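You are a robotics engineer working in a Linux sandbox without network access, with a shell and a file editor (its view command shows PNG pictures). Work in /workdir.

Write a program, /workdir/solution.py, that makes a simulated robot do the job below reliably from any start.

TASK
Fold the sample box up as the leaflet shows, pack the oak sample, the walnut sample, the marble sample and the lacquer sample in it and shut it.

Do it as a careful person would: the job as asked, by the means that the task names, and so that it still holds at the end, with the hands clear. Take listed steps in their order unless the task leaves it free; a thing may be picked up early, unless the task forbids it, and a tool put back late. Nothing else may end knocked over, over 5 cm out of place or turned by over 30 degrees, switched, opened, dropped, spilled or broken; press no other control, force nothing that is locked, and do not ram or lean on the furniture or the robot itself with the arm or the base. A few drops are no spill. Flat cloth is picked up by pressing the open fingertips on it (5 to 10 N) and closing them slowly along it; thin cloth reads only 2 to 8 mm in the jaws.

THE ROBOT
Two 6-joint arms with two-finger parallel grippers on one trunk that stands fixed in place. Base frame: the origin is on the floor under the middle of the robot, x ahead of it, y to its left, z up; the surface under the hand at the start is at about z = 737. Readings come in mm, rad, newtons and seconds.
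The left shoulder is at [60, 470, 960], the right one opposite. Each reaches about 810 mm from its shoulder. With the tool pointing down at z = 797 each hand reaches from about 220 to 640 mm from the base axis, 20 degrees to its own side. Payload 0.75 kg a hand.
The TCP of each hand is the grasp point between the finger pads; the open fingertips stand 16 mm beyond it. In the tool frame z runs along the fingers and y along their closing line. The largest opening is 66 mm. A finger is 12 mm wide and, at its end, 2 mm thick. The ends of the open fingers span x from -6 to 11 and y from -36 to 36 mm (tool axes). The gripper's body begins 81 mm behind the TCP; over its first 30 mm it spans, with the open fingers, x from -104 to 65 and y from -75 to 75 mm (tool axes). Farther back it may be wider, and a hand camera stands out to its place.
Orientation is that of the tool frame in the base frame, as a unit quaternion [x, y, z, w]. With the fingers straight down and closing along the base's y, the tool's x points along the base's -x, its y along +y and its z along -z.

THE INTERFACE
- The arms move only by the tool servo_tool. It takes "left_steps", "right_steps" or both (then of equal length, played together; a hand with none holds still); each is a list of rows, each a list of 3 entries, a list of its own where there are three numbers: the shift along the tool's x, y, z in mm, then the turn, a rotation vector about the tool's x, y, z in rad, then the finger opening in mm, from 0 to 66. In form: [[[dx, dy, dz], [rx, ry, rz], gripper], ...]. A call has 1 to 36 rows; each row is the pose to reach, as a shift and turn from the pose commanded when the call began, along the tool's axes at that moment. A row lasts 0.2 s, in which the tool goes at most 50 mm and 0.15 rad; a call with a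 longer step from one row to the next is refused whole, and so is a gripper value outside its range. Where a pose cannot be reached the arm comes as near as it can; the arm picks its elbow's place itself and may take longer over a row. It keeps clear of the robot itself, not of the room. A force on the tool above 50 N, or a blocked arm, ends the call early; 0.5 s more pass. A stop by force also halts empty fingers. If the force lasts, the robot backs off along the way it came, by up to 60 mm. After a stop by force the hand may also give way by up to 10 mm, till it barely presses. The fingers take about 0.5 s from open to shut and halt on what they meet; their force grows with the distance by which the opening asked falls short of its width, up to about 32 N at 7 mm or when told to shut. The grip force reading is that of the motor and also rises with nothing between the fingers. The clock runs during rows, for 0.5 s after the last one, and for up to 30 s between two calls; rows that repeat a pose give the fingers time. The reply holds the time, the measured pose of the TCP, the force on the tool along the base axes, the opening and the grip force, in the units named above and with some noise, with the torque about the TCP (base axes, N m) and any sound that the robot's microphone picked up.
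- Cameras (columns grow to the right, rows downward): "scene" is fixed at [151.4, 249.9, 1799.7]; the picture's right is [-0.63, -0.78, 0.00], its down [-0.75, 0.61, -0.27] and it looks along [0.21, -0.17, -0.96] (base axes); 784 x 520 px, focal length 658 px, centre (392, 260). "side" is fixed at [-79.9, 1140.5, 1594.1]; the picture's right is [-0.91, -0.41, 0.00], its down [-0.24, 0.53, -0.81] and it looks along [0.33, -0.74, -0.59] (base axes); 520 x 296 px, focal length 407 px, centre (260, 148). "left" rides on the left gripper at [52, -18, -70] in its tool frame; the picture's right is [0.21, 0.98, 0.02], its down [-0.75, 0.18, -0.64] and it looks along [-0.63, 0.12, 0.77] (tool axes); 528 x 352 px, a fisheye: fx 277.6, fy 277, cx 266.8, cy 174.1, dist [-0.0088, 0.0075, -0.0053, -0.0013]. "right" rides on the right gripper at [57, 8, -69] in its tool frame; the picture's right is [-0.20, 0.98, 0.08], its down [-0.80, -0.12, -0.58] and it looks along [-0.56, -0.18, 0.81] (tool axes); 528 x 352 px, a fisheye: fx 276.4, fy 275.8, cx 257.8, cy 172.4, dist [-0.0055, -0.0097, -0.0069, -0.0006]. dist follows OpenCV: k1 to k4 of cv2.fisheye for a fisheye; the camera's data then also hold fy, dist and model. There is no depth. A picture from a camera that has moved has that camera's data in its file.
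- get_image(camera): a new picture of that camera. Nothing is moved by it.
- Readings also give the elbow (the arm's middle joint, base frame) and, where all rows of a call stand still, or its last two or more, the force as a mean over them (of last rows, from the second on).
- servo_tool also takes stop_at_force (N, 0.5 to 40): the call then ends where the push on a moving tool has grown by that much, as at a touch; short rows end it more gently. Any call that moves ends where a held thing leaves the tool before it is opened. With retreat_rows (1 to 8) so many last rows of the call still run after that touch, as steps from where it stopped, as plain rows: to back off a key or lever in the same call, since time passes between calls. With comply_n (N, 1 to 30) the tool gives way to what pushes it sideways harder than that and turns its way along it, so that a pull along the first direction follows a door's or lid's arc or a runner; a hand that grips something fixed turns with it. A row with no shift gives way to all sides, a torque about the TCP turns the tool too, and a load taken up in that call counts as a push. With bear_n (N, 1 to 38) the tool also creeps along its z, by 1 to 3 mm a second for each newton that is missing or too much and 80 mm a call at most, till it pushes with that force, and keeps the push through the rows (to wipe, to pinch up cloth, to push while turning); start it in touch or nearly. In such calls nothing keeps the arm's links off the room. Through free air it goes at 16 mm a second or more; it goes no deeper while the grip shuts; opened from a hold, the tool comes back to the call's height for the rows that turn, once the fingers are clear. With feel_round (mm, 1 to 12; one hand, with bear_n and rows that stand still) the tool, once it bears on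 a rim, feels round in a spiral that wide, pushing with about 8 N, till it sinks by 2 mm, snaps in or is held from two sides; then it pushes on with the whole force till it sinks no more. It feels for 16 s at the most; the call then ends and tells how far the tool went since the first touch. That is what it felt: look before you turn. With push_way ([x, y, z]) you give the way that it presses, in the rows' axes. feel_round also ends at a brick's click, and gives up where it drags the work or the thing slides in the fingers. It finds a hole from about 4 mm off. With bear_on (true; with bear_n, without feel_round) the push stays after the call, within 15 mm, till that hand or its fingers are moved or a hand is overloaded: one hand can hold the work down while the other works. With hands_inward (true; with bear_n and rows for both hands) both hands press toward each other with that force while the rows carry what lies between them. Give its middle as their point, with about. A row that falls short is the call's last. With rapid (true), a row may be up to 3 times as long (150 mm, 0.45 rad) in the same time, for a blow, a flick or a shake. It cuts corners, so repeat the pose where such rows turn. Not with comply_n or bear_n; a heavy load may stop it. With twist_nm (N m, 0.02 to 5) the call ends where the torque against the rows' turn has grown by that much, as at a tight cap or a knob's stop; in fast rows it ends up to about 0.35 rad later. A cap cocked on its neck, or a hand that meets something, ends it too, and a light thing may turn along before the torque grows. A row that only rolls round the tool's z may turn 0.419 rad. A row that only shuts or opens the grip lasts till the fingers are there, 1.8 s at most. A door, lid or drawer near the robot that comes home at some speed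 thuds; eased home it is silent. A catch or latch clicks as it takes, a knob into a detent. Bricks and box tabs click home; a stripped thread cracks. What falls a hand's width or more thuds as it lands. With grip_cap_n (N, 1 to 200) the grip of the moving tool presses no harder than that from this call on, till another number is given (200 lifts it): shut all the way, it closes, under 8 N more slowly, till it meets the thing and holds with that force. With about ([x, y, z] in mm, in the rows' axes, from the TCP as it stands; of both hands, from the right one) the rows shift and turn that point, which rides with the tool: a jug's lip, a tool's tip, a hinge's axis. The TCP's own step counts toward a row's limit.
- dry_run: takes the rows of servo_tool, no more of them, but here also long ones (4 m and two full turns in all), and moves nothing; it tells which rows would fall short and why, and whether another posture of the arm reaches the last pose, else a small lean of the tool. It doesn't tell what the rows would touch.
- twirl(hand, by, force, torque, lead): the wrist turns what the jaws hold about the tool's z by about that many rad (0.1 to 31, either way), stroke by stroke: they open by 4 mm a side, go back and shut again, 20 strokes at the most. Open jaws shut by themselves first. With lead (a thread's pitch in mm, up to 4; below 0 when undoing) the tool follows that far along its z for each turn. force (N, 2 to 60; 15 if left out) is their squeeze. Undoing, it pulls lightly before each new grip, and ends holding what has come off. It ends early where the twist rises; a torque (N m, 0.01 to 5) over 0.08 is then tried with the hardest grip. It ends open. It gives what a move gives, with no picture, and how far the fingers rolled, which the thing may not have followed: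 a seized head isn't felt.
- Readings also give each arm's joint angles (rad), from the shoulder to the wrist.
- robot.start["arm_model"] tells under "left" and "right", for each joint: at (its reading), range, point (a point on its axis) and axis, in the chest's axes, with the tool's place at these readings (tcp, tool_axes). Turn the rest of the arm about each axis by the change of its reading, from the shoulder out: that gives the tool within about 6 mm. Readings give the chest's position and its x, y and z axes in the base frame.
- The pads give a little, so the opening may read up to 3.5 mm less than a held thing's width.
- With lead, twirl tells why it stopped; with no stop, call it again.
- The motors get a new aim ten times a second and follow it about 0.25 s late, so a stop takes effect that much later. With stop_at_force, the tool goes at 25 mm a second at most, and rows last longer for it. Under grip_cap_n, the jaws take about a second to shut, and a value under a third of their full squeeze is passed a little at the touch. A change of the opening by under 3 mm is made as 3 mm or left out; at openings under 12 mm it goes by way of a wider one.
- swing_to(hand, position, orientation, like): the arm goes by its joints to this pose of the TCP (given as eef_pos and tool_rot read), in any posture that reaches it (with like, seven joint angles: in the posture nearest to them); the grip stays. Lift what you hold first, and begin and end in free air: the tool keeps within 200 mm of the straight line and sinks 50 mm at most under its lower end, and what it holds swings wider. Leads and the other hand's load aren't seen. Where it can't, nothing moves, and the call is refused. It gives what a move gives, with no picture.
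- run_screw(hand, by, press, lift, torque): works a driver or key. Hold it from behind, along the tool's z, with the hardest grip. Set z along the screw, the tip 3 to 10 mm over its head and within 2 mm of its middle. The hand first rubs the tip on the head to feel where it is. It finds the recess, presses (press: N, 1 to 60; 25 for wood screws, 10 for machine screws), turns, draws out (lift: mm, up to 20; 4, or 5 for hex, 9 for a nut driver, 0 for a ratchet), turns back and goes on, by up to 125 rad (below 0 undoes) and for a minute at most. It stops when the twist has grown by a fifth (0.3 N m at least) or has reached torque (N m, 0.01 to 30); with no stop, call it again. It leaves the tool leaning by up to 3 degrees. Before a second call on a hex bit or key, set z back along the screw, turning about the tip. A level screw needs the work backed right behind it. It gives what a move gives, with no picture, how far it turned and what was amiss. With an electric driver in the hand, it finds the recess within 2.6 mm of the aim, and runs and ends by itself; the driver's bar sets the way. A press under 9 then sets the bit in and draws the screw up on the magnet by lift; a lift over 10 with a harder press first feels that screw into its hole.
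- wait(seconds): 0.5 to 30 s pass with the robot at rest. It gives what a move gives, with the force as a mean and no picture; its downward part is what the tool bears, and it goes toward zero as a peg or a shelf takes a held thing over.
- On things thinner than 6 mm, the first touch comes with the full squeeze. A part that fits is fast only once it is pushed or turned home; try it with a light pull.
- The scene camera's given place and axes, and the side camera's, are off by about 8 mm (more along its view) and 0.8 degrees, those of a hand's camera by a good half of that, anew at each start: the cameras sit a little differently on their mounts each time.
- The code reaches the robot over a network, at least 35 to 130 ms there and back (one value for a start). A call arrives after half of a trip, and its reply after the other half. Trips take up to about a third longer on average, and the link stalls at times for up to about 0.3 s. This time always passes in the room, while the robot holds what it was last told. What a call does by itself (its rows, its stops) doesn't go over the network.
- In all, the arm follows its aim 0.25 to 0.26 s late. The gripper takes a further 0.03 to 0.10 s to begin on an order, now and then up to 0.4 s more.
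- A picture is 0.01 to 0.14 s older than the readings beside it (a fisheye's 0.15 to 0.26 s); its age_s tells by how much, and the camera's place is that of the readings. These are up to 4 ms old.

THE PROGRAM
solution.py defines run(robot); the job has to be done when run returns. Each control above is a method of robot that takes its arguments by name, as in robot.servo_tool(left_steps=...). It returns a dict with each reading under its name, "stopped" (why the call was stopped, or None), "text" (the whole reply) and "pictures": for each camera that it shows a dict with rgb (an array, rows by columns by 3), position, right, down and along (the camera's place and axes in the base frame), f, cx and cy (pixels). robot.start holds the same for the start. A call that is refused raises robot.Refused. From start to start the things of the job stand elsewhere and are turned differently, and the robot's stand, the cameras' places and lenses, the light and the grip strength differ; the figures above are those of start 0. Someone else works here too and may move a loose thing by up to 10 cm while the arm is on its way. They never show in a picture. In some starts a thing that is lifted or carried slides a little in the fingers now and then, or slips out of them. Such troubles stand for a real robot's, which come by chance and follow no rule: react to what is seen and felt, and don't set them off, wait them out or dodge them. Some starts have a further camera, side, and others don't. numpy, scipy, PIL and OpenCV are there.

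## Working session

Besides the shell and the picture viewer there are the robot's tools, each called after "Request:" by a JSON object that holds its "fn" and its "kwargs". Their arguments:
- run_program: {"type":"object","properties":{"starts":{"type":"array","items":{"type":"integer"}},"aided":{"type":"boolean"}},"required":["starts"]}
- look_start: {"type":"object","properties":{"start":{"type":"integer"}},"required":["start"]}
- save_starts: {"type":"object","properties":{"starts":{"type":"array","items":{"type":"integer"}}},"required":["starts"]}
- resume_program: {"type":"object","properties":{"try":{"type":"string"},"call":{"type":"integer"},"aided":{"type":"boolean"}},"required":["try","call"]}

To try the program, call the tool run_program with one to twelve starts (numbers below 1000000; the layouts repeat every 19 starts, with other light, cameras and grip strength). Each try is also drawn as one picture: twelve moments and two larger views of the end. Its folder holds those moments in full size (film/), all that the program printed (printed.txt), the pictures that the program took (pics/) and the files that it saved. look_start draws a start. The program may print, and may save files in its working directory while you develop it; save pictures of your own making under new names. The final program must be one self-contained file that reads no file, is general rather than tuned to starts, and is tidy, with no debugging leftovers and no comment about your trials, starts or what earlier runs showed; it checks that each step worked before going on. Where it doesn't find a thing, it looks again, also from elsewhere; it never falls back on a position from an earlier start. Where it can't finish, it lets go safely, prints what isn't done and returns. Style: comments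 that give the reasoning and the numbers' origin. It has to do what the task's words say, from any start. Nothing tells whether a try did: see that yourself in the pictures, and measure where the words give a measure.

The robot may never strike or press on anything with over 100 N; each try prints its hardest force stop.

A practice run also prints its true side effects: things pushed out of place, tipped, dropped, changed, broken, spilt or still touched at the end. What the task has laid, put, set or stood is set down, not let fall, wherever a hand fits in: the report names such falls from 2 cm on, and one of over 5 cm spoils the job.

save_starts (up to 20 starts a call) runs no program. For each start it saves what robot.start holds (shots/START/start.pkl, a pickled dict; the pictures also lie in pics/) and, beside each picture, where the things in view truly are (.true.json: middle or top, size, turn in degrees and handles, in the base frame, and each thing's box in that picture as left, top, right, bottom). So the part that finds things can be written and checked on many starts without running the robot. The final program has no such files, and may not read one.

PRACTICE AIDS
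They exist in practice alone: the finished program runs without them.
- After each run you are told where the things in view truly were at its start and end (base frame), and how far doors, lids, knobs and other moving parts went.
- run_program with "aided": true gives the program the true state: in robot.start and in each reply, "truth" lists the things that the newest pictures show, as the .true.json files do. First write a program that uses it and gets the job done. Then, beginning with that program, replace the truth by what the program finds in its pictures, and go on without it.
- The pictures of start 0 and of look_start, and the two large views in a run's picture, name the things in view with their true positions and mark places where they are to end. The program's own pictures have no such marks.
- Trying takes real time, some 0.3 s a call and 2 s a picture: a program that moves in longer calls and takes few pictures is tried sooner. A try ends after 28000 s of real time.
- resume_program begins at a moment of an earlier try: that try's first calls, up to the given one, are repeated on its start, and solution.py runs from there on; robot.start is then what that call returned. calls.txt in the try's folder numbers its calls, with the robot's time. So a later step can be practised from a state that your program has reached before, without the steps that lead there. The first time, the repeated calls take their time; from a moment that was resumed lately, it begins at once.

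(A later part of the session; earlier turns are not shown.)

```bash
cd /workdir && cat src/e_fold.py
```

```text
# ---------------------------------------------------------------- folding

# A crease bends elastically by 14 degrees and yields beyond. Held for some seconds,
# it comes to rest at 0.6 of the farthest angle that it was bent to.
KEPT, SET_TIME = 0.6, 14
LEANS = (0, 10, -10, 20, -20, 30, -30)


def check(bench, panel, low, high):
    if not low <= bench.blank.angle[panel] <= high:
        bench.unsure[panel] = high + 25
        raise Setback(f"the {panel} stands at {bench.blank.angle[panel]:.0f} degrees")


def overbend(bench, panel, rest):
    """How far to bend a crease for it to rest at an angle; farther if it fell short before."""
    short = rest - bench.blank.angle[panel]
    return (rest + (min(short, 8) if short < 25 else 0)) / KEPT


def pry(bench, arm, panel, length, places):
    """Raise a flat panel's edge, `length` beyond its crease, so that a finger gets under it.

    One fingertip presses on the card short of the crease and the other draws the edge
    toward it; then the hand tips over with the edge.
    """
    blank, rig = bench.blank, bench.rig
    _, outward, crease, _ = PANELS[panel]
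    if blank.height(panel) > 12:
        return

    def at(z, tilt, width, along, lean, flip):
        point = level(outward) * (crease + length + spare - OPEN) + level(outward + 90) * along
        return blank.touch(point + UP * z, outward, lean, tilt, flip, width, -1)

    def make(*option):
        return [at(*pose, *option) for pose in ((18, -7, OPEN), *[(2, tilt, 54) for tilt in (2, 15, 28, 42)])]

    def feel(z, tilt, finger):
        rig.move(arm, [at(z, tilt, OPEN, *way.option)], turn=0.05, dwell=1)
        return arm.pose.p[2] + finger * way.option[2] * arm.pose.R[2, 1] * OPEN / 2

    spare = 7  # between the edge and the outer fingertip
    way = bench.alone(f"lift the {panel}", rig.ways(
        arm, make, product(places, LEANS, FLIPS),
        lambda along, lean, flip: 0.05 * abs(along) + 0.6 * abs(lean), sample_balls(bench.samples.values())))
    bench.reach(way, UP * 60)
    bench.expect({panel: 25})
    for _ in range(3):  # feel for the table with the outer tip and for the card with the inner
        arm.push = -24 * UP
        drop = -feel(8, -7, 1) + feel(CARD, 1, -1)
        DEV.state(bench, f"drop {drop:.1f}", arm)  # DEV
        if drop > 0.9:
            break
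        bench.leave(arm, UP * 10)  # both stood on the card
        spare += 3
        rig.move(arm, [at(18, -7, OPEN, *way.option)])

    def squeeze(tilt, force, turn, dwell=0):
        pose = at(CARD, tilt, min(arm.width, 59) - max(tilt, 0) / 14, *way.option)
        rig.move(arm, [opened(pose, 42)], turn=turn, dwell=dwell, grip_cap_n=force)
        DEV.state(bench, f"tipped {tilt:.1f} is {np.degrees(np.arcsin(way.option[2] * arm.pose.R[2, 1])):.1f} G{DEV.force[arm.name + '_grip']}", arm)  # DEV

    # The jaws shut lightly with the outer tip just off the table, which may end short of
    # it. Then that tip goes right down, to have all of the edge's height to hold on to.
    tilt = -np.degrees(((drop if drop < 4.5 else CARD) - 1) / OPEN)
    rig.move(arm, [at(CARD, tilt, OPEN, *way.option)], turn=0.03)
    squeeze(tilt, 8, 0.03, dwell=5)
    squeeze(tilt - 2.2, 8, 0.02, dwell=1)
    # It takes some 8 N to hold the edge by friction; from 20 N on, the inner tip slides.
    arm.push = -26 * UP - 3 * level(outward + blank.yaw)
    squeeze(tilt - 1.5, 17, 0.02, dwell=3)
    squeeze(16, 17, 0.06)
    squeeze(42, 17, 0.09)
    rig.wait(5)
    rig.move(arm, [opened(arm.goal, arm.width + 4)], dwell=1, grip_cap_n=200)
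    bench.leave(arm, UP * 55)
    bench.look(arm, level(outward)[1] * crease)
    if blank.height(panel) <= 12:
        raise Setback(f"the {panel} did not come up")


def fold_side(bench, side):
    """Leaflet, step 2: a finger pushes a side wall up and over."""
    blank, rig, arm = bench.blank, bench.rig, bench.rig.left
    _, outward, crease, _ = PANELS[side]
    pry(bench, arm, side, 48, (0, 30, -30, 60, -60))
    start = np.clip(blank.angle[side] - 20, 7, 60)
    over = np.linspace(92, 138, 5)  # from about 130 on, its ears wedge on the flat walls

    def make(y, lean, first_tilt, flip):
        def at(angle, r, tilt, less=(0, 0)):
            out, z = r * cos_sin(angle) + CARD / 2 * cos_sin(angle - 90) + (crease, CARD / 2) - less
            return blank.touch(level(outward) * out + (0, y, z), outward, lean, tilt, flip, 60, 1)

        # Up to upright the edge rides on the pad, 11 mm above its tip; then the tip pushes.
        return [at(start, 53, first_tilt),
                *[at(max(angle, start + 10), 48, first_tilt, (4, 11)) for angle in (19, 35, 50, 65, 80)],
                *[at(angle, 37, 0) for angle in over]]

    if not 67 < blank.angle[side] < 100:
        ways = rig.ways(arm, make, product((25, 45, 65), LEANS, (-8, 0), FLIPS),
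                        lambda y, lean, tilt, flip: 0.1 * y + 0.15 * abs(lean) + tilt, sample_balls(bench.samples.values()))
        way = bench.held(f"fold the {side}", ways, [(-40, 2), (-60, 2), (-105, 2)], [0])
        bench.reach(way, UP * 60)
        bench.expect({side: 79})
        inward = -level(outward + blank.yaw)
        arm.push = 2 * inward
        rig.move(arm, way.poses[1:7], step=5)
        arm.push = 3 * inward - 4 * UP
        rig.move(arm, way.poses[7:], step=5)
        rig.insist(arm, tipped(outward + blank.yaw, -over[-1])[:, 2])
        DEV.state(bench, "over", arm)  # DEV
        rig.wait(SET_TIME)
        arm.push = np.zeros(3)
        # On the way back the inner finger frees the wall, should its ears have wedged.
        astride = shifted(way.poses[7], -21 * inward - 9 * UP)
        rig.move(arm, way.poses[-2:6:-1] + [astride, opened(shifted(astride, -17 * inward), 36)],
                 step=8, dwell=1, touching=True)
        bench.leave(arm, UP * 45)
        bench.look(arm, 0)
    check(bench, side, 67, 100)


def fold_ear(bench, ear):
    """Leaflet, step 3: jaws that do not quite grip turn an ear in about its crease."""
    blank, rig = bench.blank, bench.rig
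    side = PANELS[ear].parent
    back = PANELS[ear].outward > 0
    # A back ear that is short of square jams the back wall; the front wall pushes its own in.
    arm, rest, least = (rig.left, 93, 87) if back else (rig.right, 86, 76)
    edge = (level(PANELS[side].outward) * 137.5 + level(PANELS[ear].outward) * 118)[:2]
    over = overbend(bench, ear, rest)

    def make(lean, flip):
        def at(angle, lead, width, side_at=blank.angle[side]):
            def pinch(angles):
                return blank.folded(angles).pinch(ear, edge, PANELS[side].outward, 0, flip, width)

            top = pinch({ear: angle, side: side_at}).p
            R = tipped(bearing(arm.shoulder - top), lean) @ pinch({ear: angle + lead, side: 90}).R
            return Pose(top + 13 * R[:, 2], R, width)

        # The side is first pulled out a little, or the ear would catch on the flat wall's edge.
        # Last it is drawn upright, as friction then keeps it 5 degrees steeper.
        start = blank.angle[ear]
        first = [at(angle, lead, 9, 73) for angle, lead in ((-3, 0), (0, 18), (25, 18)) if start < 20]
        return [at(start, 0, 36), at(start, 0, 9), *first,
                *[at(angle, 18, 9) for angle in np.linspace(max(start, 40), over, 7)],
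                at(135, 18, 9, 90), at(115, 12, 9, 90), at(108, 5, 16, 88), at(100, 0, 28, 85)]

    if blank.angle[ear] < least:
        ways = rig.ways(arm, make, product((0, 8, 15, 22, 30), FLIPS), lambda lean, flip: 0.7 * lean)
        spots = [(-40, 2), (-60, 2), (-105, 2)] if back else [(40, 2), (65, 2), (110, 2), (150, 2)]
        way = bench.held(f"fold the {ear}", ways, spots, [edge[1]])
        bench.reach(way, UP * 40)
        bench.expect({ear: rest})
        rig.move(arm, way.poses[1:2], dwell=3, grip_cap_n=200)
        rig.move(arm, way.poses[2:-4], step=6, touching=True)
        rig.insist(arm)
        DEV.state(bench, "over", arm)  # DEV
        rig.wait(SET_TIME)
        rig.move(arm, way.poses[-4:], step=8, dwell=2, touching=True)
        bench.leave(arm, UP * 40)
        bench.look(arm, edge[1] * 0.7)
    check(bench, ear, least, 110)


def front_strip(wall, curl, along, off):
    """Point in the box frame, `along` the inner wall and `off` its outer face.

    `wall` is the front wall's angle and `curl` the sum of the two creases at its top,
    of which the outer one takes about a third.
    """
    top = curl / 3
    out, z = (48.1 * cos_sin(wall) + 6.9 * cos_sin(wall + top) + along * cos_sin(wall + curl)
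              + off * cos_sin(wall + curl - 90))
    return vec(0, -86.5 - out, CARD / 2 + z)


def straddle(blank, rear, front, lean, flip):
    """The pose with one fingertip on each of two points in the box's middle plane."""
    tilt = bearing((front - rear)[1:] * [-1, 1])
    return blank.touch(rear, -90, lean, tilt, flip, norm(front - rear), -1)


def fold_front(bench):
    """Leaflet, steps 4 and 5: raise the front wall, roll it over the ears and lock it.

    The back of one finger pushes the strip up and over. Then the other finger backs
    the wall, and the jaws close the inner wall on it.
    """
    blank, rig, arm = bench.blank, bench.rig, bench.rig.right
    creases = ("front wall", "wall top", "inner wall")
    if blank.angle["wall top"] > 70:  # it has clicked home already
        return
    pry(bench, arm, "inner wall", 46.5, (0,))

    def make(lean, flip):
        # The strip may start half folded. The fingertip leads it once it slopes by less than
        # 36 degrees, and keeps the wall short of upright, or that would wedge between the sides.
        wall_now, curl_now = blank.angle["front wall"], max(sum(map(blank.angle.get, creases[1:])), 20)
        path = [(0, curl_now - 12, 54, -40, 0), (0, curl_now - 5, 37, -40, 0)] + [
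            (wall, max(curl, curl_now), 37, tilt, width) for wall, curl, tilt, width in (
                (15, 22, -40, 20), (30, 22, -38, 50), (45, 22, -36, 62), (60, 25, -36, 62),
                (75, 30, -36, 62), (87, 45, -36, 62), (86, 70, -36, 62), (84, 95, -36, 62))]
        rising = [blank.touch(front_strip(max(wall, wall_now), curl, along, 3), -90, lean, tilt, flip, width, -1)
                  for wall, curl, along, tilt, width in path]
        if curl_now > 95:  # a push on the inner wall would only curl it more: push the wall itself
            rising = [blank.touch(front_strip(wall, 0, -27, 1.5), -90, lean, -40, flip, OPEN, 1)
                      for wall in np.linspace(wall_now - 10, 80, len(path))]
        closing = [straddle(blank, front_strip(89 - short, max(curl, curl_now), 37, 1.5) + (0, -1, 3),
                            vec(0, -88 - short, 19.5), lean, flip)
                   for curl, short in ((105, 7), (120, 7), (135, 7), (150, 6), (165, 4), (180, 2))]
        return rising + closing + [rocked(closing[-1], 20)]

    def rocked(pose, angle):
        return swung(opened(pose, 0), blank.to_base((0, -88, 49)), tipped(blank.yaw + 90, angle))

    ways = rig.ways(arm, make, product(LEANS, FLIPS), lambda lean, flip: 0.6 * abs(lean),
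                    sample_balls(bench.samples.values()))
    # The holder has let go by the time of the last four poses.
    ways = [way._replace(balls=way.balls[:len(way.balls) * 13 // 17]) for way in ways]
    way = bench.held("fold the front wall", ways, [(40, 2), (65, 2), (110, 2)], [-110])
    DEV.mark(bench, 9, "front")  # DEV
    bench.reach(way, -55 * way.poses[0].R[:, 2])
    bench.expect(dict(zip(creases, (65, 25, 80))))
    rig.clicks = 0
    rig.move(arm, way.poses[1:8], step=6, touching=True, grip_cap_n=200)
    DEV.state(bench, "up", arm)  # DEV
    # The ears are in the way till they have been pressed down. The jaws must wait for that,
    # or the fingertip would slide up to the crease, where it has no leverage.
    arm.push = -6 * UP
    for pose in way.poses[8:-1]:
        if pose is way.poses[-5]:
            bench.rest(bench.holder)
        for part in between(arm.goal, [pose], 6, 0.1):
            rig.move(arm, [part])
            arm.push = -UP * np.interp(arm.pose.p[2] - part.p[2], [0, 6, 14], [3, 7, 22])
        DEV.state(bench, "curl", arm)  # DEV
    rig.move(arm, [opened(arm.goal, 0)], dwell=3)
    DEV.state(bench, "pinch", arm)  # DEV
    # Rocking the shut jaws inward drags the inner wall down till its tabs click into their
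    # slots. Rocking back, they slip and get a tighter hold.
    pinched, arm.push = arm.pose, -14 * UP
    for back, forth in ((0, 14), (-6, 18), (-4, 18), (-6, 24), (-4, 18)):
        locked = rig.clicks > 1
        if 5 < pinched.width < 21:
            rig.move(arm, [rocked(pinched, back), rocked(pinched, forth)], turn=0.05, dwell=3)
            DEV.state(bench, f"rock {forth}", arm)  # DEV
        if locked:  # the stroke after the click takes the tabs fully home
            break
    arm.push = np.zeros(3)
    if rig.clicks:
        blank.angle.update({panel: 89.5 for panel in PANELS if "side" in panel or "front" in panel})
        blank.angle.update({"wall top": 79, "inner wall": 100})
        bench.unsure = {}
        rig.move(arm, [opened(arm.goal, 30), opened(pinched, 30)], dwell=2, touching=True)
    else:
        rig.move(arm, way.poses[-2:8:-1], step=6, touching=True)
    bench.leave(arm, UP * 65)
    bench.look(arm, -60)
    if not rig.clicks:
        raise Setback("the front wall's tabs did not click home")
    check(bench, "front wall", 80, 100)


def lid_slope(blank):
    """The lid's angle with the table: 0 when flat, 180 when shut."""
    return blank.angle["back wall"] + blank.angle["lid"]


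def lid_point(blank, along, panel="lid"):
    """The point of the box frame on the outside of lid or flap, `along` from its crease."""
    R, shift = blank.frames()[panel]
    return blank.to_box(R @ vec(0, PANELS[panel].crease + along, 0) + shift)


def look_at_lid(blank):
    return lid_point(blank, 110)[1:]


BOX_HOLDS = [(0, 2), (-25, 2), WALL_TOP]


def raise_back_wall(bench):
    """Leaflet, step 6: lift the lid by its flap; the back wall's crease, being farthest, yields.

    The right hand holds the front wall. It first tips the box by that, which lifts the
    flap far enough off the table for the left jaws to get round it.
    """
    blank, rig, arm, holder = bench.blank, bench.rig, bench.rig.left, bench.rig.right

    def hold(lean, flip):
        pose = blank.touch(vec(0, -83.3, 20), -90, lean, 0, flip, 30)
        return [pose, swung(opened(pose, 0), blank.to_base((0, -88, 0)), tipped(blank.yaw - 90, 6.5))]

    def make(lean, flip):
        def at(wall, lid, slope, width=7):
            angles = {"back wall": wall, "lid": lid, "flap": slope - wall - lid}
            return blank.folded(angles).pinch("flap", (0, 316), 90, lean, flip, width)

        # The hand clears the table at 45 degrees and stays within reach up to 75.
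        start = max(blank.angle["back wall"], 0) + 5
        first = shifted(at(start, 0, 45, 60), -9 * UP)
        return [shifted(first, level(blank.yaw + 90) * 55), first,
                *[at(start + (90 - start) * part, 6 * part, 45 + 30 * part) for part in np.linspace(0, 1, 10)],
                at(72, 3, 66), at(56, 2, 56), at(42, 2, 48), at(42, 2, 48, 50)]

    if blank.angle["back wall"] < 28:
        options = list(product((0, 15, -15, 30, -30), FLIPS))
        grip = bench.alone("hold the front wall", rig.ways(holder, hold, options, lambda lean, flip: abs(lean)))
        bench.reach(grip, UP * 50)
        way = rig.best(rig.ways(arm, make, options, lambda lean, flip: 0.3 * abs(lean)), "raise the back wall")
        bench.reach(way, UP * 40)
        bench.expect({"back wall": 38, "lid": 3, "flap": 3})
        rig.move(holder, [opened(holder.goal, 0)], dwell=3, touching=True, grip_cap_n=200)
        rig.move(holder, grip.poses[1:], turn=0.03, dwell=2)
        DEV.state(bench, "tipped", holder)  # DEV
        rig.move(arm, way.poses[1:2], step=8, dwell=1)
        DEV.state(bench, "round", arm)  # DEV
        rig.move(arm, way.poses[2:3], step=2, dwell=3, touching=True, grip_cap_n=200)
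        DEV.state(bench, "grip", arm)  # DEV
        holder.push = -8 * UP
        rig.move(holder, [opened(grip.poses[0], 0)], turn=0.03)
        rig.move(arm, way.poses[3:-4], step=12, touching=True)
        DEV.state(bench, "over", arm)  # DEV
        rig.wait(SET_TIME)
        rig.move(arm, way.poses[-4:], step=12, dwell=3, touching=True)
        bench.leave(arm, -45 * arm.goal.R[:, 2])
        holder.push = np.zeros(3)
        rig.move(holder, grip.poses[:1], dwell=2, touching=True)
        bench.leave(holder, UP * 50)
        bench.look(arm, *look_at_lid(blank))
    check(bench, "back wall", 28, 100)


def fold_in_jaws(bench, panel, point, rest, least, lid_to=None):
    """Leaflet, step 7: grip a wing or the flap of the raised lid and turn it with the hand.

    The lid would dodge a push, but not a twist. It may be led to the slope `lid_to`
    meanwhile, to keep the hand within reach.
    """
    blank, rig, arm = bench.blank, bench.rig, bench.rig.left
    over = overbend(bench, panel, rest)

    def make(first_lean, last_lean, flip):
        start, wall = blank.angle[panel], blank.angle["back wall"]
        low = wall if lid_to is None else min(wall, lid_to - blank.angle["lid"])

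        def at(angle, wall, width=0):
            lean = np.interp(angle, [80, 160], [first_lean, last_lean])
            return blank.folded({panel: angle, "back wall": wall}).pinch(panel, point, 90, lean, flip, width)

        end = min(wall, low + 12)
        return [at(start, wall, 50),
                *[at(start + (over - start) * part, wall + (low - wall) * part) for part in np.linspace(0, 1, 9)],
                at((over + rest) / 2, low), at(rest, end), at(rest, end, 30)]

    if blank.angle[panel] < least:
        # A hand that leans away from a wing's crease has more room between wing and lid.
        ways = rig.ways(arm, make, product(range(-18, 19, 9), range(-45, 46, 9), FLIPS),
                        lambda first, last, flip: 0.2 * abs(first) + 1.2 * abs(last + 36 * np.sign(point[0])))
        way = bench.held(f"fold the {panel}", ways, BOX_HOLDS, look_at_lid(blank))
        bench.reach(way, -(360 - point[1]) * way.poses[0].R[:, 2])
        bench.expect({**{name: blank.angle[name] for name in ("back wall", "lid", "flap")}, panel: rest})
        rig.move(arm, way.poses[1:2], dwell=4, touching=True, grip_cap_n=200)
        DEV.state(bench, "grip", arm)  # DEV
        rig.move(arm, way.poses[2:-3], step=8, touching=True)
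        DEV.state(bench, "over", arm)  # DEV
        rig.wait(SET_TIME)
        rig.move(arm, way.poses[-3:], step=8, dwell=3, touching=True)
        bench.leave(arm, -(360 - point[1]) * arm.goal.R[:, 2])
        bench.look(arm, *look_at_lid(blank))
    check(bench, panel, least, 110)


def lid_at(blank, slope, flap=None):
    """The box with its lid at a slope; the back wall gives way first, up to upright."""
    wall = min(slope - max(blank.angle["lid"], 6), 90)
    return blank.folded({"back wall": wall, "lid": slope - wall, "flap": flap or blank.angle["flap"]})


AJAR = 150  # the lid's slope at which the wings are in and the flap is well above the wall


def shut_lid(bench):
    """Leaflet, step 8: bring the lid over, tuck the flap in and press the lid flush."""
    blank, rig = bench.blank, bench.rig
    if lid_slope(blank) < 168:
        swing_lid_over(bench)
        DEV.mark(bench, len(STEPS) - 1, "swung")  # DEV
        tuck_flap(bench)
    else:
        press_lid(bench)
    bench.look(rig.right, -40, 50, spread=125, height=160)  # from low down, a raised lid sticks out
    if not 176 < lid_slope(blank) < 186:
        raise Setback("the lid is not flush")


def swing_lid_over(bench):
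    """Two left fingertips push the lid over from behind, and keep it ajar."""
    blank, rig, arm = bench.blank, bench.rig, bench.rig.left

    def make(last_lean, flip):
        return [blank.touch(lid_point(lid_at(blank, slope), 95), 0, np.interp(slope, [40, AJAR], [62, last_lean]), 0, flip)
                for slope in np.linspace(min(lid_slope(blank), AJAR) - 10, AJAR, 12)]

    swept = np.vstack([lid_at(blank, slope).balls() for slope in (120, 135, AJAR)])
    swept = swept[swept[:, 2] > blank.place[2] + 80]
    ways = [way._replace(balls=np.vstack([way.balls, swept]))
            for way in rig.ways(arm, make, product((48, 58), FLIPS))]
    way = bench.held("swing the lid over", ways, [WALL_TOP], look_at_lid(blank))
    bench.reach(way, -70 * way.poses[0].R[:, 2])
    bench.expect({"back wall": 88, "lid": AJAR - 90})
    rig.move(arm, way.poses[1:], step=10, touching=True)
    DEV.state(bench, "over", arm)  # DEV
    bench.leave(bench.holder, -50 * bench.holder.goal.R[:, 2])
    bench.release()
    bench.look(rig.right, -70, 70)


def tuck_flap(bench):
    """One right fingertip takes the lid over, the other bends the flap in behind the front wall.

    The flap has to be past 96 degrees to get in. It then springs back against the wall,
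    which holds the lid shut.
    """
    blank, rig, arm, stop = bench.blank, bench.rig, bench.rig.right, bench.rig.left

    def make(lean, flip):
        def on_lid(slope):
            return blank.touch(lid_point(lid_at(blank, slope), 140), -90, lean, -18, flip, OPEN, -1)

        def on_both(slope, flap):
            box = lid_at(blank, slope, flap)
            return straddle(blank, lid_point(box, 140), lid_point(box, 23, "flap"), lean, flip)

        return [on_lid(AJAR - 7), on_lid(158),
                on_both(158, 70), on_both(158, 95), on_both(158, 118), on_both(165, 118), on_both(171, 112),
                *pressing(blank, lean, flip)]

    def behind(lean, flip):
        return [blank.touch(vec(0, y, z), 0, lean, 0, flip) for y, z in ((112, 6), (97, 3), (97, 0))]

    way = rig.best(rig.ways(arm, make, product(LEANS, FLIPS), lambda lean, flip: 0.4 * abs(lean)), "tuck the flap in")
    backing = rig.best(rig.ways(stop, behind, product((45, 55), FLIPS), lambda lean, flip: 0.1 * lean), "back the box")
    bench.reach(way, -30 * way.poses[0].R[:, 2])
    bench.expect({"back wall": 90, "lid": 68})
    rig.move(arm, way.poses[1:2], step=6, touching=True, grip_cap_n=200)
    DEV.state(bench, "low", arm)  # DEV
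    # The tuck pushes the box backward, so the left fingertips go and stand behind it.
    bench.leave(stop, -70 * stop.goal.R[:, 2])
    bench.reach(backing, -70 * backing.poses[0].R[:, 2])
    rig.move(stop, backing.poses[1:2], step=5, touching=True)
    stop.push = -12 * UP
    rig.move(stop, backing.poses[2:])
    DEV.state(bench, "stop", stop)  # DEV
    arm.push = 5 * level(blank.yaw + 90) - 2 * UP
    rig.move(arm, way.poses[2:5], step=4, dwell=2)
    rig.insist(arm)
    DEV.state(bench, "bent", arm)  # DEV
    rig.move(arm, way.poses[5:7], step=4)
    DEV.state(bench, "in", arm)  # DEV
    press_flush(bench, way)
    bench.leave(stop, -70 * stop.goal.R[:, 2])
    bench.rest(stop)


def pressing(blank, lean, flip):
    """One fingertip on the lid and one on the front wall, since the lid has no stop of its own."""
    return [straddle(blank, vec(0, -53, lid), vec(0, -83, wall), lean, flip) for lid, wall in ((64, 56), (51, 51))]


def press_lid(bench):
    """Press down a lid that has crept up with its flap still in."""
    way = bench.alone("press the lid", bench.rig.ways(
        bench.rig.right, lambda lean, flip: pressing(bench.blank, lean, flip), product(LEANS, FLIPS),
        lambda lean, flip: 0.4 * abs(lean)))
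    bench.rig.travel(way.arm, shifted(way.poses[0], UP * 45), way.q, bench.things())
    press_flush(bench, way)


def press_flush(bench, way):
    rig, arm = bench.rig, way.arm
    arm.push = -6 * UP
    rig.move(arm, way.poses[-2:], step=4)
    rig.insist(arm, UP)
    DEV.state(bench, "flush", arm)  # DEV
    rig.wait(SET_TIME)
    bench.blank.angle["flap"] = 90
    bench.expect({"back wall": 90, "lid": 90})
    bench.leave(arm, UP * 50)
```

```bash
cd /workdir && cat src/a_core.py
```

```text
"""Fold the sample box, pack the four samples in it and shut it.

The blank lies loose and its creases spring back, so it is first slid to where both
arms reach it: one hand holds it down while the other bends a panel past its place.
The hand cameras are calibrated on the flat blank, and after every step a hinged
model of the blank is fitted to their pictures to see what the step achieved.

Lengths are in mm, forces in N, joint angles in rad and all other angles in degrees.
The box frame has its origin on the table under the middle of the box's floor, with
y toward the lid and z up.
"""
import re
from collections import namedtuple
from functools import lru_cache
from itertools import product

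import cv2
import numpy as np
from scipy import ndimage
from scipy.optimize import linear_sum_assignment
from scipy.spatial.distance import cdist
from scipy.spatial.transform import Rotation


class Setback(Exception):
    """A step did not go as planned; it may be tried again after a new look."""


class GiveUp(Exception):
    """The job cannot be finished."""


# ---------------------------------------------------------------- geometry

UP = np.array([0.0, 0.0, 1.0])

# A pose of a hand: the point midway between its fingertips, its axes, its opening.
Pose = namedtuple("Pose", "p R width")


def vec(*values):
    return np.array(values, float)


def norm(v):
    return np.linalg.norm(v, axis=-1)


def cos_sin(angle):
    return vec(np.cos(np.radians(angle)), np.sin(np.radians(angle)))


def level(angle):
    """The horizontal unit vector with that bearing."""
    return vec(*cos_sin(angle), 0)


def bearing(v):
    return np.degrees(np.arctan2(v[1], v[0]))


def wrap(angle):
    return (angle + 180) % 360 - 180


def about(axis, radians):
    """Rotation about the coordinate axis 0, 1 or 2."""
    j, k = (axis + 1) % 3, (axis + 2) % 3
    R = np.eye(3)
    R[j, j] = R[k, k] = np.cos(radians)
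    R[k, j] = np.sin(radians)
    R[j, k] = -R[k, j]
    return R


def rot_x(angle):
    return about(0, np.radians(angle))


def rot_y(angle):
    return about(1, np.radians(angle))


def rot_z(angle):
    return about(2, np.radians(angle))


def from_rotvec(v):
    return cv2.Rodrigues(np.asarray(v, float))[0]


def to_rotvec(R):
    return Rotation.from_matrix(R).as_rotvec()


def tipped(toward, angle):
    """Rotation that tips the vertical over by `angle` toward a bearing."""
    return rot_z(toward) @ rot_y(angle) @ rot_z(-toward)


def hand_axes(closing, lean=0, tilt=0, flip=1):
    """Axes of a hand that points down and closes along the bearing `closing`.

    `tilt` tips the hand's body away from that bearing, `lean` tips it sideways
    (both fingertips stay level), and `flip` = -1 turns it half round.
    """
    down = np.array([[0, flip, 0], [flip, 0, 0], [0, 0, -1.0]])
    return rot_z(closing) @ rot_y(-tilt) @ rot_x(-lean) @ down


def shifted(pose, shift):
    return pose._replace(p=pose.p + shift)


def swung(pose, pivot, R):
    return Pose(pivot + R @ (pose.p - pivot), R @ pose.R, pose.width)


def opened(pose, width):
    return pose._replace(width=width)


def between(start, poses, step, turn):
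    """The poses with others filled in, at most `step` mm and `turn` rad apart."""
    filled = []
    for end in poses:
        swing = to_rotvec(start.R.T @ end.R)
        count = int(np.ceil(max(norm(end.p - start.p) / step, norm(swing) / turn, 1)))
        for part in np.arange(1, count + 1) / count:
            filled.append(Pose(start.p + (end.p - start.p) * part,
                               start.R @ from_rotvec(swing * part), end.width))
        start = end
    return filled


# ---------------------------------------------------------------- one arm

# Link lengths, the kink of the upper arm and the joint ranges, from the arm model.
UPPER_ARM, FOREARM, WRIST_TO_TIP, KINK = 305.85, 300.0, 215.7, 0.19595
JOINT_LOW = vec(-3.054, -1.815, 0.035, -3.054, -1.8326, -3.054)
JOINT_HIGH = vec(3.054, 1.2217, 3.107, 3.054, 2.199, 3.054)
TCP_TO_TIP, OPEN = 16.0, 66.0
# How the soft joints lag their command, identified from commands and readings:
# stiffness (N m/rad), sag per N m of gravity, and the dead band of friction (rad).
STIFFNESS = vec(200, 300, 400, 75, 100, 30)
SAG = vec(0, -0.0028, -0.0018, -0.0135, -0.0026, 0)
DEAD_BAND = vec(0.0027, 0.0095, 0.0072, 0.0018, 0.0033, 0.004)
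DEAD_BAND_PER_LOAD = vec(0, 0.00125, 0, 0, 0, 0)
# Balls that cover the hand, measured in pictures of it: tool x, tool y (a finger's
# from its pad), height above the fingertips, radius.
FINGER_BALLS = [(0, 2, 5, 6), (0, 5, 20, 12), (0, 10, 45, 19), (0, 12, 75, 26)]
BODY_BALLS = ([(0, y, 107, 27) for y in (-54, -20, 20, 54)]
              + [(0, 0, height, 40) for height in (145, 185, 216)]
              + [(58, 0, 97, 25), (-55, 0, 135, 33), (-80, 0, 135, 33)])


class Arm:
    """Kinematics of one arm, and what has to be commanded to get it somewhere.

    `q` are true joint angles: the readings plus the calibrated `offset`.
    """

    def __init__(self, name, reply):
        self.name = name
        self.side = 1 if name == "left" else -1
        self.signs = vec(-self.side, 1, 1, -self.side, 1, -self.side)
        self.shoulder = vec(60, 470 * self.side, reply["chest position"][2])
        # Calibration: joint offsets, shift of the shoulder, error of the camera mount.
        self.offset, self.shift, self.mount = np.zeros(6), np.zeros(3), np.zeros(6)
        self.push = np.zeros(3)  # force that the fingertips are to exert
        self.read(reply)
        self.start_over(min(self.width, OPEN))

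    def read(self, reply):
        # The position is read more finely than the joints, so it refines them.
        q = np.delete(reply[self.name + "_joint angles"], 2)
        R = self.forward(q)[1]
        tip = reply[self.name + "_eef_pos"] + R[:, 2] * TCP_TO_TIP + self.shift
        self.reading = self.inverse(tip, R, q)
        self.width = reply[self.name + "_width"]

    @property
    def q(self):
        return self.reading + self.offset

    @property
    def pose(self):
        return Pose(*self.forward(self.q), self.width)

    def stopped(self):
        """After a stop the robot commands the place where the arm is, sag included."""
        self.command = self.reading + self.lead(self.q, 0)
        self.command_known = False

    def start_over(self, width):
        """Take the place where the arm is as its goal."""
        self.stopped()
        self.goal_q, self.goal = self.q, opened(self.pose, width)
        self.heading, self.trim = np.zeros(6), np.zeros(6)

    def chain(self, q):
        """Shoulder, elbow, wrist, the tool's axes and the six joint axes."""
        a = q * self.signs
        waist = about(2, a[0])
        fore = waist @ about(1, a[1] + a[2] - np.pi / 2)
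        rolled = fore @ about(0, a[3])
        R = (rolled @ about(1, a[4]) @ about(0, a[5]))[:, ::-1] * [-1, 1, 1]
        shoulder = self.shoulder + self.shift
        elbow = shoulder + waist @ about(1, a[1] + KINK)[:, 2] * UPPER_ARM
        axes = vec(waist[:, 2], waist[:, 1], waist[:, 1], fore[:, 0], rolled[:, 1], R[:, 2])
        return shoulder, elbow, elbow + fore[:, 0] * FOREARM, R, axes * self.signs[:, None]

    def forward(self, q):
        wrist, R = self.chain(q)[2:4]
        return wrist + R[:, 2] * WRIST_TO_TIP, R

    def inverse(self, p, R, near):
        """Joint angles for a pose: of the two wrist postures, the one nearer `near`."""
        wrist = p - R[:, 2] * WRIST_TO_TIP - self.shoulder - self.shift
        a, b = UPPER_ARM, FOREARM
        span = np.clip(norm(wrist), 20, a + b - 1e-3)
        upper = (np.arctan2(norm(wrist[:2]), wrist[2])
                 - np.arccos((a * a + span * span - b * b) / (2 * a * span)))
        bend = np.pi - np.arccos((a * a + b * b - span * span) / (2 * a * b))
        waist = np.arctan2(wrist[1], wrist[0])
        fore = about(2, waist) @ about(1, upper + bend - np.pi / 2)
        M = fore.T @ (R * [-1, 1, 1])[:, ::-1]
        postures = []
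        for k in (1, -1):
            q = self.signs * vec(waist, upper - KINK, bend + KINK,
                                 np.arctan2(k * M[1, 0], -k * M[2, 0]),
                                 k * np.arccos(np.clip(M[0, 0], -1, 1)),
                                 np.arctan2(k * M[0, 1], k * M[0, 2]))
            postures.append(near + (q - near + np.pi) % (2 * np.pi) - np.pi)
        return min(postures, key=lambda q: abs(q - near).sum())

    def posture(self, pose):
        """Joint angles for a pose, with the forearm not rolled much past a quarter turn."""
        q = self.inverse(pose.p, pose.R, vec(0.8, 0.8, 1, 0, 0.3, 0))
        other = q * [1, 1, 1, 1, -1, 1] - np.sign(q) * [0, 0, 0, np.pi, 0, np.pi]
        return min(q, other, key=lambda q: abs(q[3]) + 0.66 * (q[4] < 0))

    def lead(self, q, heading):
        """How far the command must lie ahead of q, for joints going by `heading`."""
        shoulder, elbow, wrist, R, axes = self.chain(q)
        pivots = vec(shoulder, shoulder, elbow, wrist, wrist, wrist)
        load = np.zeros(6)
        for mass, middle, carriers in ((0.8, 0.3 * shoulder + 0.7 * elbow, 2),
                                       (0.85, 0.3 * elbow + 0.7 * wrist, 3),
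                                       (0.9, wrist + R[:, 2] * 90, 5)):
            lever = middle - pivots
            torque = (axes[:, 1] * lever[:, 0] - axes[:, 0] * lever[:, 1]) * mass * 9.81e-3
            load[:carriers] += torque[:carriers]
        return load * SAG + heading * (DEAD_BAND + abs(load) * DEAD_BAND_PER_LOAD)

    def command_for(self, q):
        """The command that brings the joints to q while the tips exert `push`."""
        shoulder, elbow, wrist, R, axes = self.chain(q)
        levers = (wrist + R[:, 2] * WRIST_TO_TIP
                  - vec(shoulder, shoulder, elbow, wrist, wrist, wrist))
        give = np.cross(axes, levers) @ self.push / 1000 / STIFFNESS
        return q - self.offset + self.lead(q, self.heading) + self.trim + give

    def tcp(self, command):
        """The TCP's pose for a command, as the robot itself reckons it."""
        p, R = self.forward(command)
        return p - self.shift - R[:, 2] * TCP_TO_TIP, R

    def balls(self, q, width):
        """Rows of x, y, z, radius that cover the hand and the forearm."""
        _, elbow, wrist, R, _ = self.chain(q)
        hand = vec(*[(x, k * (width / 2 + y), height, radius)
                     for x, y, height, radius in FINGER_BALLS for k in (1, -1)], *BODY_BALLS)
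        hand[:, 2] = WRIST_TO_TIP - hand[:, 2]
        hand[:, :3] = wrist + hand[:, :3] @ R.T
        forearm = np.full((6, 4), 40.0)
        forearm[:, :3] = wrist + np.outer(np.arange(1, 7) / 6, elbow - wrist)
        return np.vstack([hand, forearm])

    def drawn_in(self, pose):
        """The pose, drawn toward the shoulder if the wrist would be out of reach."""
        wrist = pose.p - pose.R[:, 2] * WRIST_TO_TIP - self.shoulder
        reach = np.sqrt(592 ** 2 - wrist[2] ** 2) - 0.15 * max(wrist[2], 0)
        return shifted(pose, -wrist * [1, 1, 0] * max(0, 1 - reach / norm(wrist[:2])))


def gap(balls, others):
    """The least distance between two sets of balls."""
    if not len(balls) or not len(others):
        return np.inf
    return (cdist(balls[:, :3], others[:, :3]) - balls[:, 3:] - others[:, 3]).min()


# ---------------------------------------------------------------- moving both arms

# The platform that carries the arms overhangs the table: front edge, underside, top.
PLATFORM_X, PLATFORM_LOW, PLATFORM_HIGH = 192.0, 773.0, 833.0
TABLE_Z = 737.0  # as told, to within 10 mm; the calibration finds the true height
NO_BALLS = np.zeros((0, 4))

# A checked way for one arm. `margin` is the room to spare, in mm or their like.
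Way = namedtuple("Way", "arm make option poses q balls margin cost")


class Rig:
    """Plans and sends the motions of the two arms."""

    def __init__(self, robot):
        self.robot = robot
        self.left, self.right = self.arms = [Arm(name, robot.start) for name in ("left", "right")]
        self.obstacles = NO_BALLS  # the leaflet's stand
        self.table_z = TABLE_Z
        self.clicks = 0

    def other(self, arm):
        return self.right if arm is self.left else self.left

    def call(self, control, **arguments):
        try:
            reply = getattr(self.robot, control)(**arguments)
        except self.robot.Refused as refusal:
            raise Setback(f"{control} was refused: {refusal}") from None
        if control != "get_image":
            for arm in self.arms:
                arm.read(reply)
        self.clicks += reply["text"].count("click")
        DEV.reply(control, reply)  # DEV
        return reply

    def wait(self, seconds):
        self.call("wait", seconds=seconds)

    def move(self, arm, poses, step=25, turn=0.1, dwell=0, touching=False, **options):
        """Go through the poses in straight lines, then stay for `dwell` rows.

        In free air, what the arm falls short by is trimmed off its next commands.
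        """
        poses = between(arm.goal, poses, step, turn)
        free = not (touching or arm.push.any())
        q, moved_from, rows = arm.goal_q, (arm.q if free else arm.goal_q.copy()), []
        for pose in poses + poses[-1:] * dwell:
            q = arm.inverse(pose.p, pose.R, q)
            if (np.any(q - arm.offset < JOINT_LOW + 0.02) or np.any(q - arm.offset > JOINT_HIGH - 0.02)
                    or norm(arm.forward(q)[0] - pose.p) > 1):
                raise Setback(f"the {arm.name} arm does not reach {pose.p.round()}")
            moving = abs(q - moved_from) > 0.0015
            arm.heading[moving] = np.sign(q - moved_from)[moving]
            moved_from[moving] = q[moving]
            rows.append((arm.command_for(q), float(np.clip(pose.width, 0, OPEN))))
        arm.goal_q, arm.goal = q, poses[-1]
        before = arm.q
        self.send(arm, rows, 42 if free else 12, options)
        DEV.moved(arm, free)  # DEV
        if free:
            # A joint that has stayed stuck beyond its goal tells nothing.
            tells = (abs(arm.q - before) > 0.002) | ((q - arm.q) * arm.heading > 0)
            arm.trim += 0.6 * tells * np.clip(q - arm.q, -0.01, 0.01)

    def send(self, arm, rows, longest, options):
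        """Send joint commands as servo rows, each within the limits for a row."""
        while rows:
            split, last = [], arm.command
            for command, width in rows:
                (p0, R0), (p1, R1) = arm.tcp(last), arm.tcp(command)
                count = int(np.ceil(max(norm(p1 - p0) / longest, norm(to_rotvec(R0.T @ R1)) / 0.135,
                                        abs(command - last).max() / 0.16, 1) - 1e-3))
                split += [(last + (command - last) * k / count, width) for k in range(1, count + 1)]
                last = command
            p0, R0 = arm.tcp(arm.command)
            steps = []
            for command, width in split[:36]:
                p, R = arm.tcp(command)
                steps.append([(R0.T @ (p - p0)).tolist(), to_rotvec(R0.T @ R).tolist(), width])
            reply = self.call("servo_tool", **{arm.name + "_steps": steps}, **options)
            arm.command, rows = command, split[36:]
            other = self.other(arm)
            if "held thing left" in reply["text"]:
                # Card that slides in the jaws ends a call too; callers check the opening.
                # A stop resets both hands' commands, so the other has to take up its push anew.
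                arm.stopped()
                other.stopped()
                if other.push.any():
                    self.move(other, [other.goal])
                row = re.search(r"in row (\d+)", reply["text"])
                rows = split[(int(row.group(1)) if row else len(steps)) - 1:]
            elif reply["stopped"] or "out of reach" in reply["text"]:
                arm.start_over(width)
                other.stopped()
                raise Setback(f"the {arm.name} arm was stopped: {reply['stopped'] or 'out of reach'}")

    def settle(self, arm):
        """In free air, close in on the goal until it is met to about a millimetre."""
        for _ in range(3):
            if norm(arm.pose.p - arm.goal.p) > 1.2:
                self.move(arm, [arm.goal])

    def insist(self, arm, along=None):
        """Against springy card the arm gives by about 2 mm a newton: push to make that up.

        With `along`, only what is missing in that direction counts.
        """
        for _ in range(2):
            short = arm.goal.p - arm.pose.p
            if along is not None:
                short = along * (along @ short)
            if norm(short) > 1.2:
                arm.push = arm.push + np.clip(0.7 * short, -4, 4)
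                self.move(arm, [arm.goal])

    def pin_command(self, arm):
        """Rows count from the last command, which only swing_to sets outright."""
        if not arm.command_known:
            arm.trim[:] = 0
            command = arm.command_for(arm.goal_q)
            p, R = arm.tcp(command)
            self.call("swing_to", hand=arm.name, position=p.tolist(),
                      orientation=Rotation.from_matrix(R).as_quat().tolist(),
                      like=np.insert(command, 2, 0).tolist())
            arm.command, arm.command_known = command, True

    def room(self, balls):
        """Distance of balls from platform and obstacles, and but for fingers from the table."""
        x, _, z, radius = balls.T
        beyond = np.maximum([x - PLATFORM_X, np.maximum(z - PLATFORM_HIGH, PLATFORM_LOW - z)], 0)
        return min((np.hypot(*beyond) - radius).min(), gap(balls, self.obstacles),
                   (z - radius)[radius > 20].min() - self.table_z)

    def ways(self, arm, make, options, cost=lambda *option: 0, avoid=NO_BALLS):
        """The options for which the arm can go through the poses `make(*option)`."""
        found = []
        for option in options:
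            poses = make(*option)
            q = first = arm.posture(poses[0])
            margin, balls = np.inf, []
            for pose in poses:
                last, q = q, arm.inverse(pose.p, pose.R, q)
                # Keep off the joints' ends, the stretched elbow and the straight wrist.
                margin = min(margin, 200 * (min(*(q - JOINT_LOW), *(JOINT_HIGH - q)) - 0.05),
                             200 * (q[2] - 0.4), 200 * (q[4] * np.sign(first[4]) - 0.15),
                             40 * (1.2 - abs(q[3] - last[3])))
                if margin < 0:
                    break
                balls.append(arm.balls(q, pose.width))
            else:
                balls = np.vstack(balls)
                # The balls are up to 10 mm larger than what they cover.
                margin = min(margin, self.room(balls) + 10, gap(balls, avoid) + 3)
                if margin > 0:
                    found.append(Way(arm, make, option, poses, first, balls, margin, cost(*option)))
        return found

    def clearance(self, way):
        """The way's margin, with the other arm where it now is."""
        other = self.other(way.arm)
        return min(way.margin, gap(way.balls, other.balls(other.q, other.width)) + 10)

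    @staticmethod
    def merit(way, margin):
        """Room counts up to 25 mm; beyond, what is cheap and needs little turning wins."""
        return min(margin, 25) - way.cost - 0.5 * abs(way.q - way.arm.goal_q)[3:].sum()

    def best(self, ways, purpose):
        if not ways:
            raise Setback(f"no hand reaches to {purpose}")
        way = max(ways, key=lambda way: self.merit(way, self.clearance(way)))
        DEV.log("plan", purpose, way.arm.name, way.option, round(way.margin), round(self.clearance(way)))  # DEV
        return way

    def travel(self, arm, pose, near, avoid):
        """Go to a pose by the joints, as directly as the things to `avoid` allow."""
        self.pin_command(arm)
        other = self.other(arm)
        avoid = np.vstack([avoid, other.balls(other.q, other.width)])
        end = arm.inverse(pose.p, pose.R, near)
        lowest = min(arm.goal.p[2], pose.p[2])

        def raised(pose, q, rise, aside):
            pose = arm.drawn_in(shifted(pose, vec(0, aside * arm.side, rise)))
            return arm.inverse(pose.p, pose.R, q)

        routes = []
        for rise, aside in ((0, 0), (50, 0), (120, 0), (50, 100), (150, 150)):
            knots = [arm.goal_q, end]
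            if rise:
                knots[1:1] = [raised(arm.goal, arm.goal_q, rise, aside), raised(pose, end, rise, aside)]
            route = np.vstack([np.linspace(a, b, int(abs(b - a).max() / 0.09) + 2)[1:]
                               for a, b in zip(knots, knots[1:])])
            poses = [Pose(*arm.forward(q), pose.width) for q in route]
            balls = np.vstack([arm.balls(q, max(pose.width, arm.width)) for q in route])
            dip = lowest - min(step.p[2] for step in poses)
            routes.append((min(self.room(balls), gap(balls, avoid), 25 - dip, 15) - 0.02 * rise, poses))
            if routes[-1][0] > 11:
                break
        room, poses = max(routes, key=lambda route: route[0])
        if room < 5: DEV.log("tight travel", arm.name, [round(r[0]) for r in routes])  # DEV
        if room < -15:
            raise Setback(f"the {arm.name} arm finds no free way")
        self.move(arm, poses, step=40, turn=0.13, dwell=1)
```

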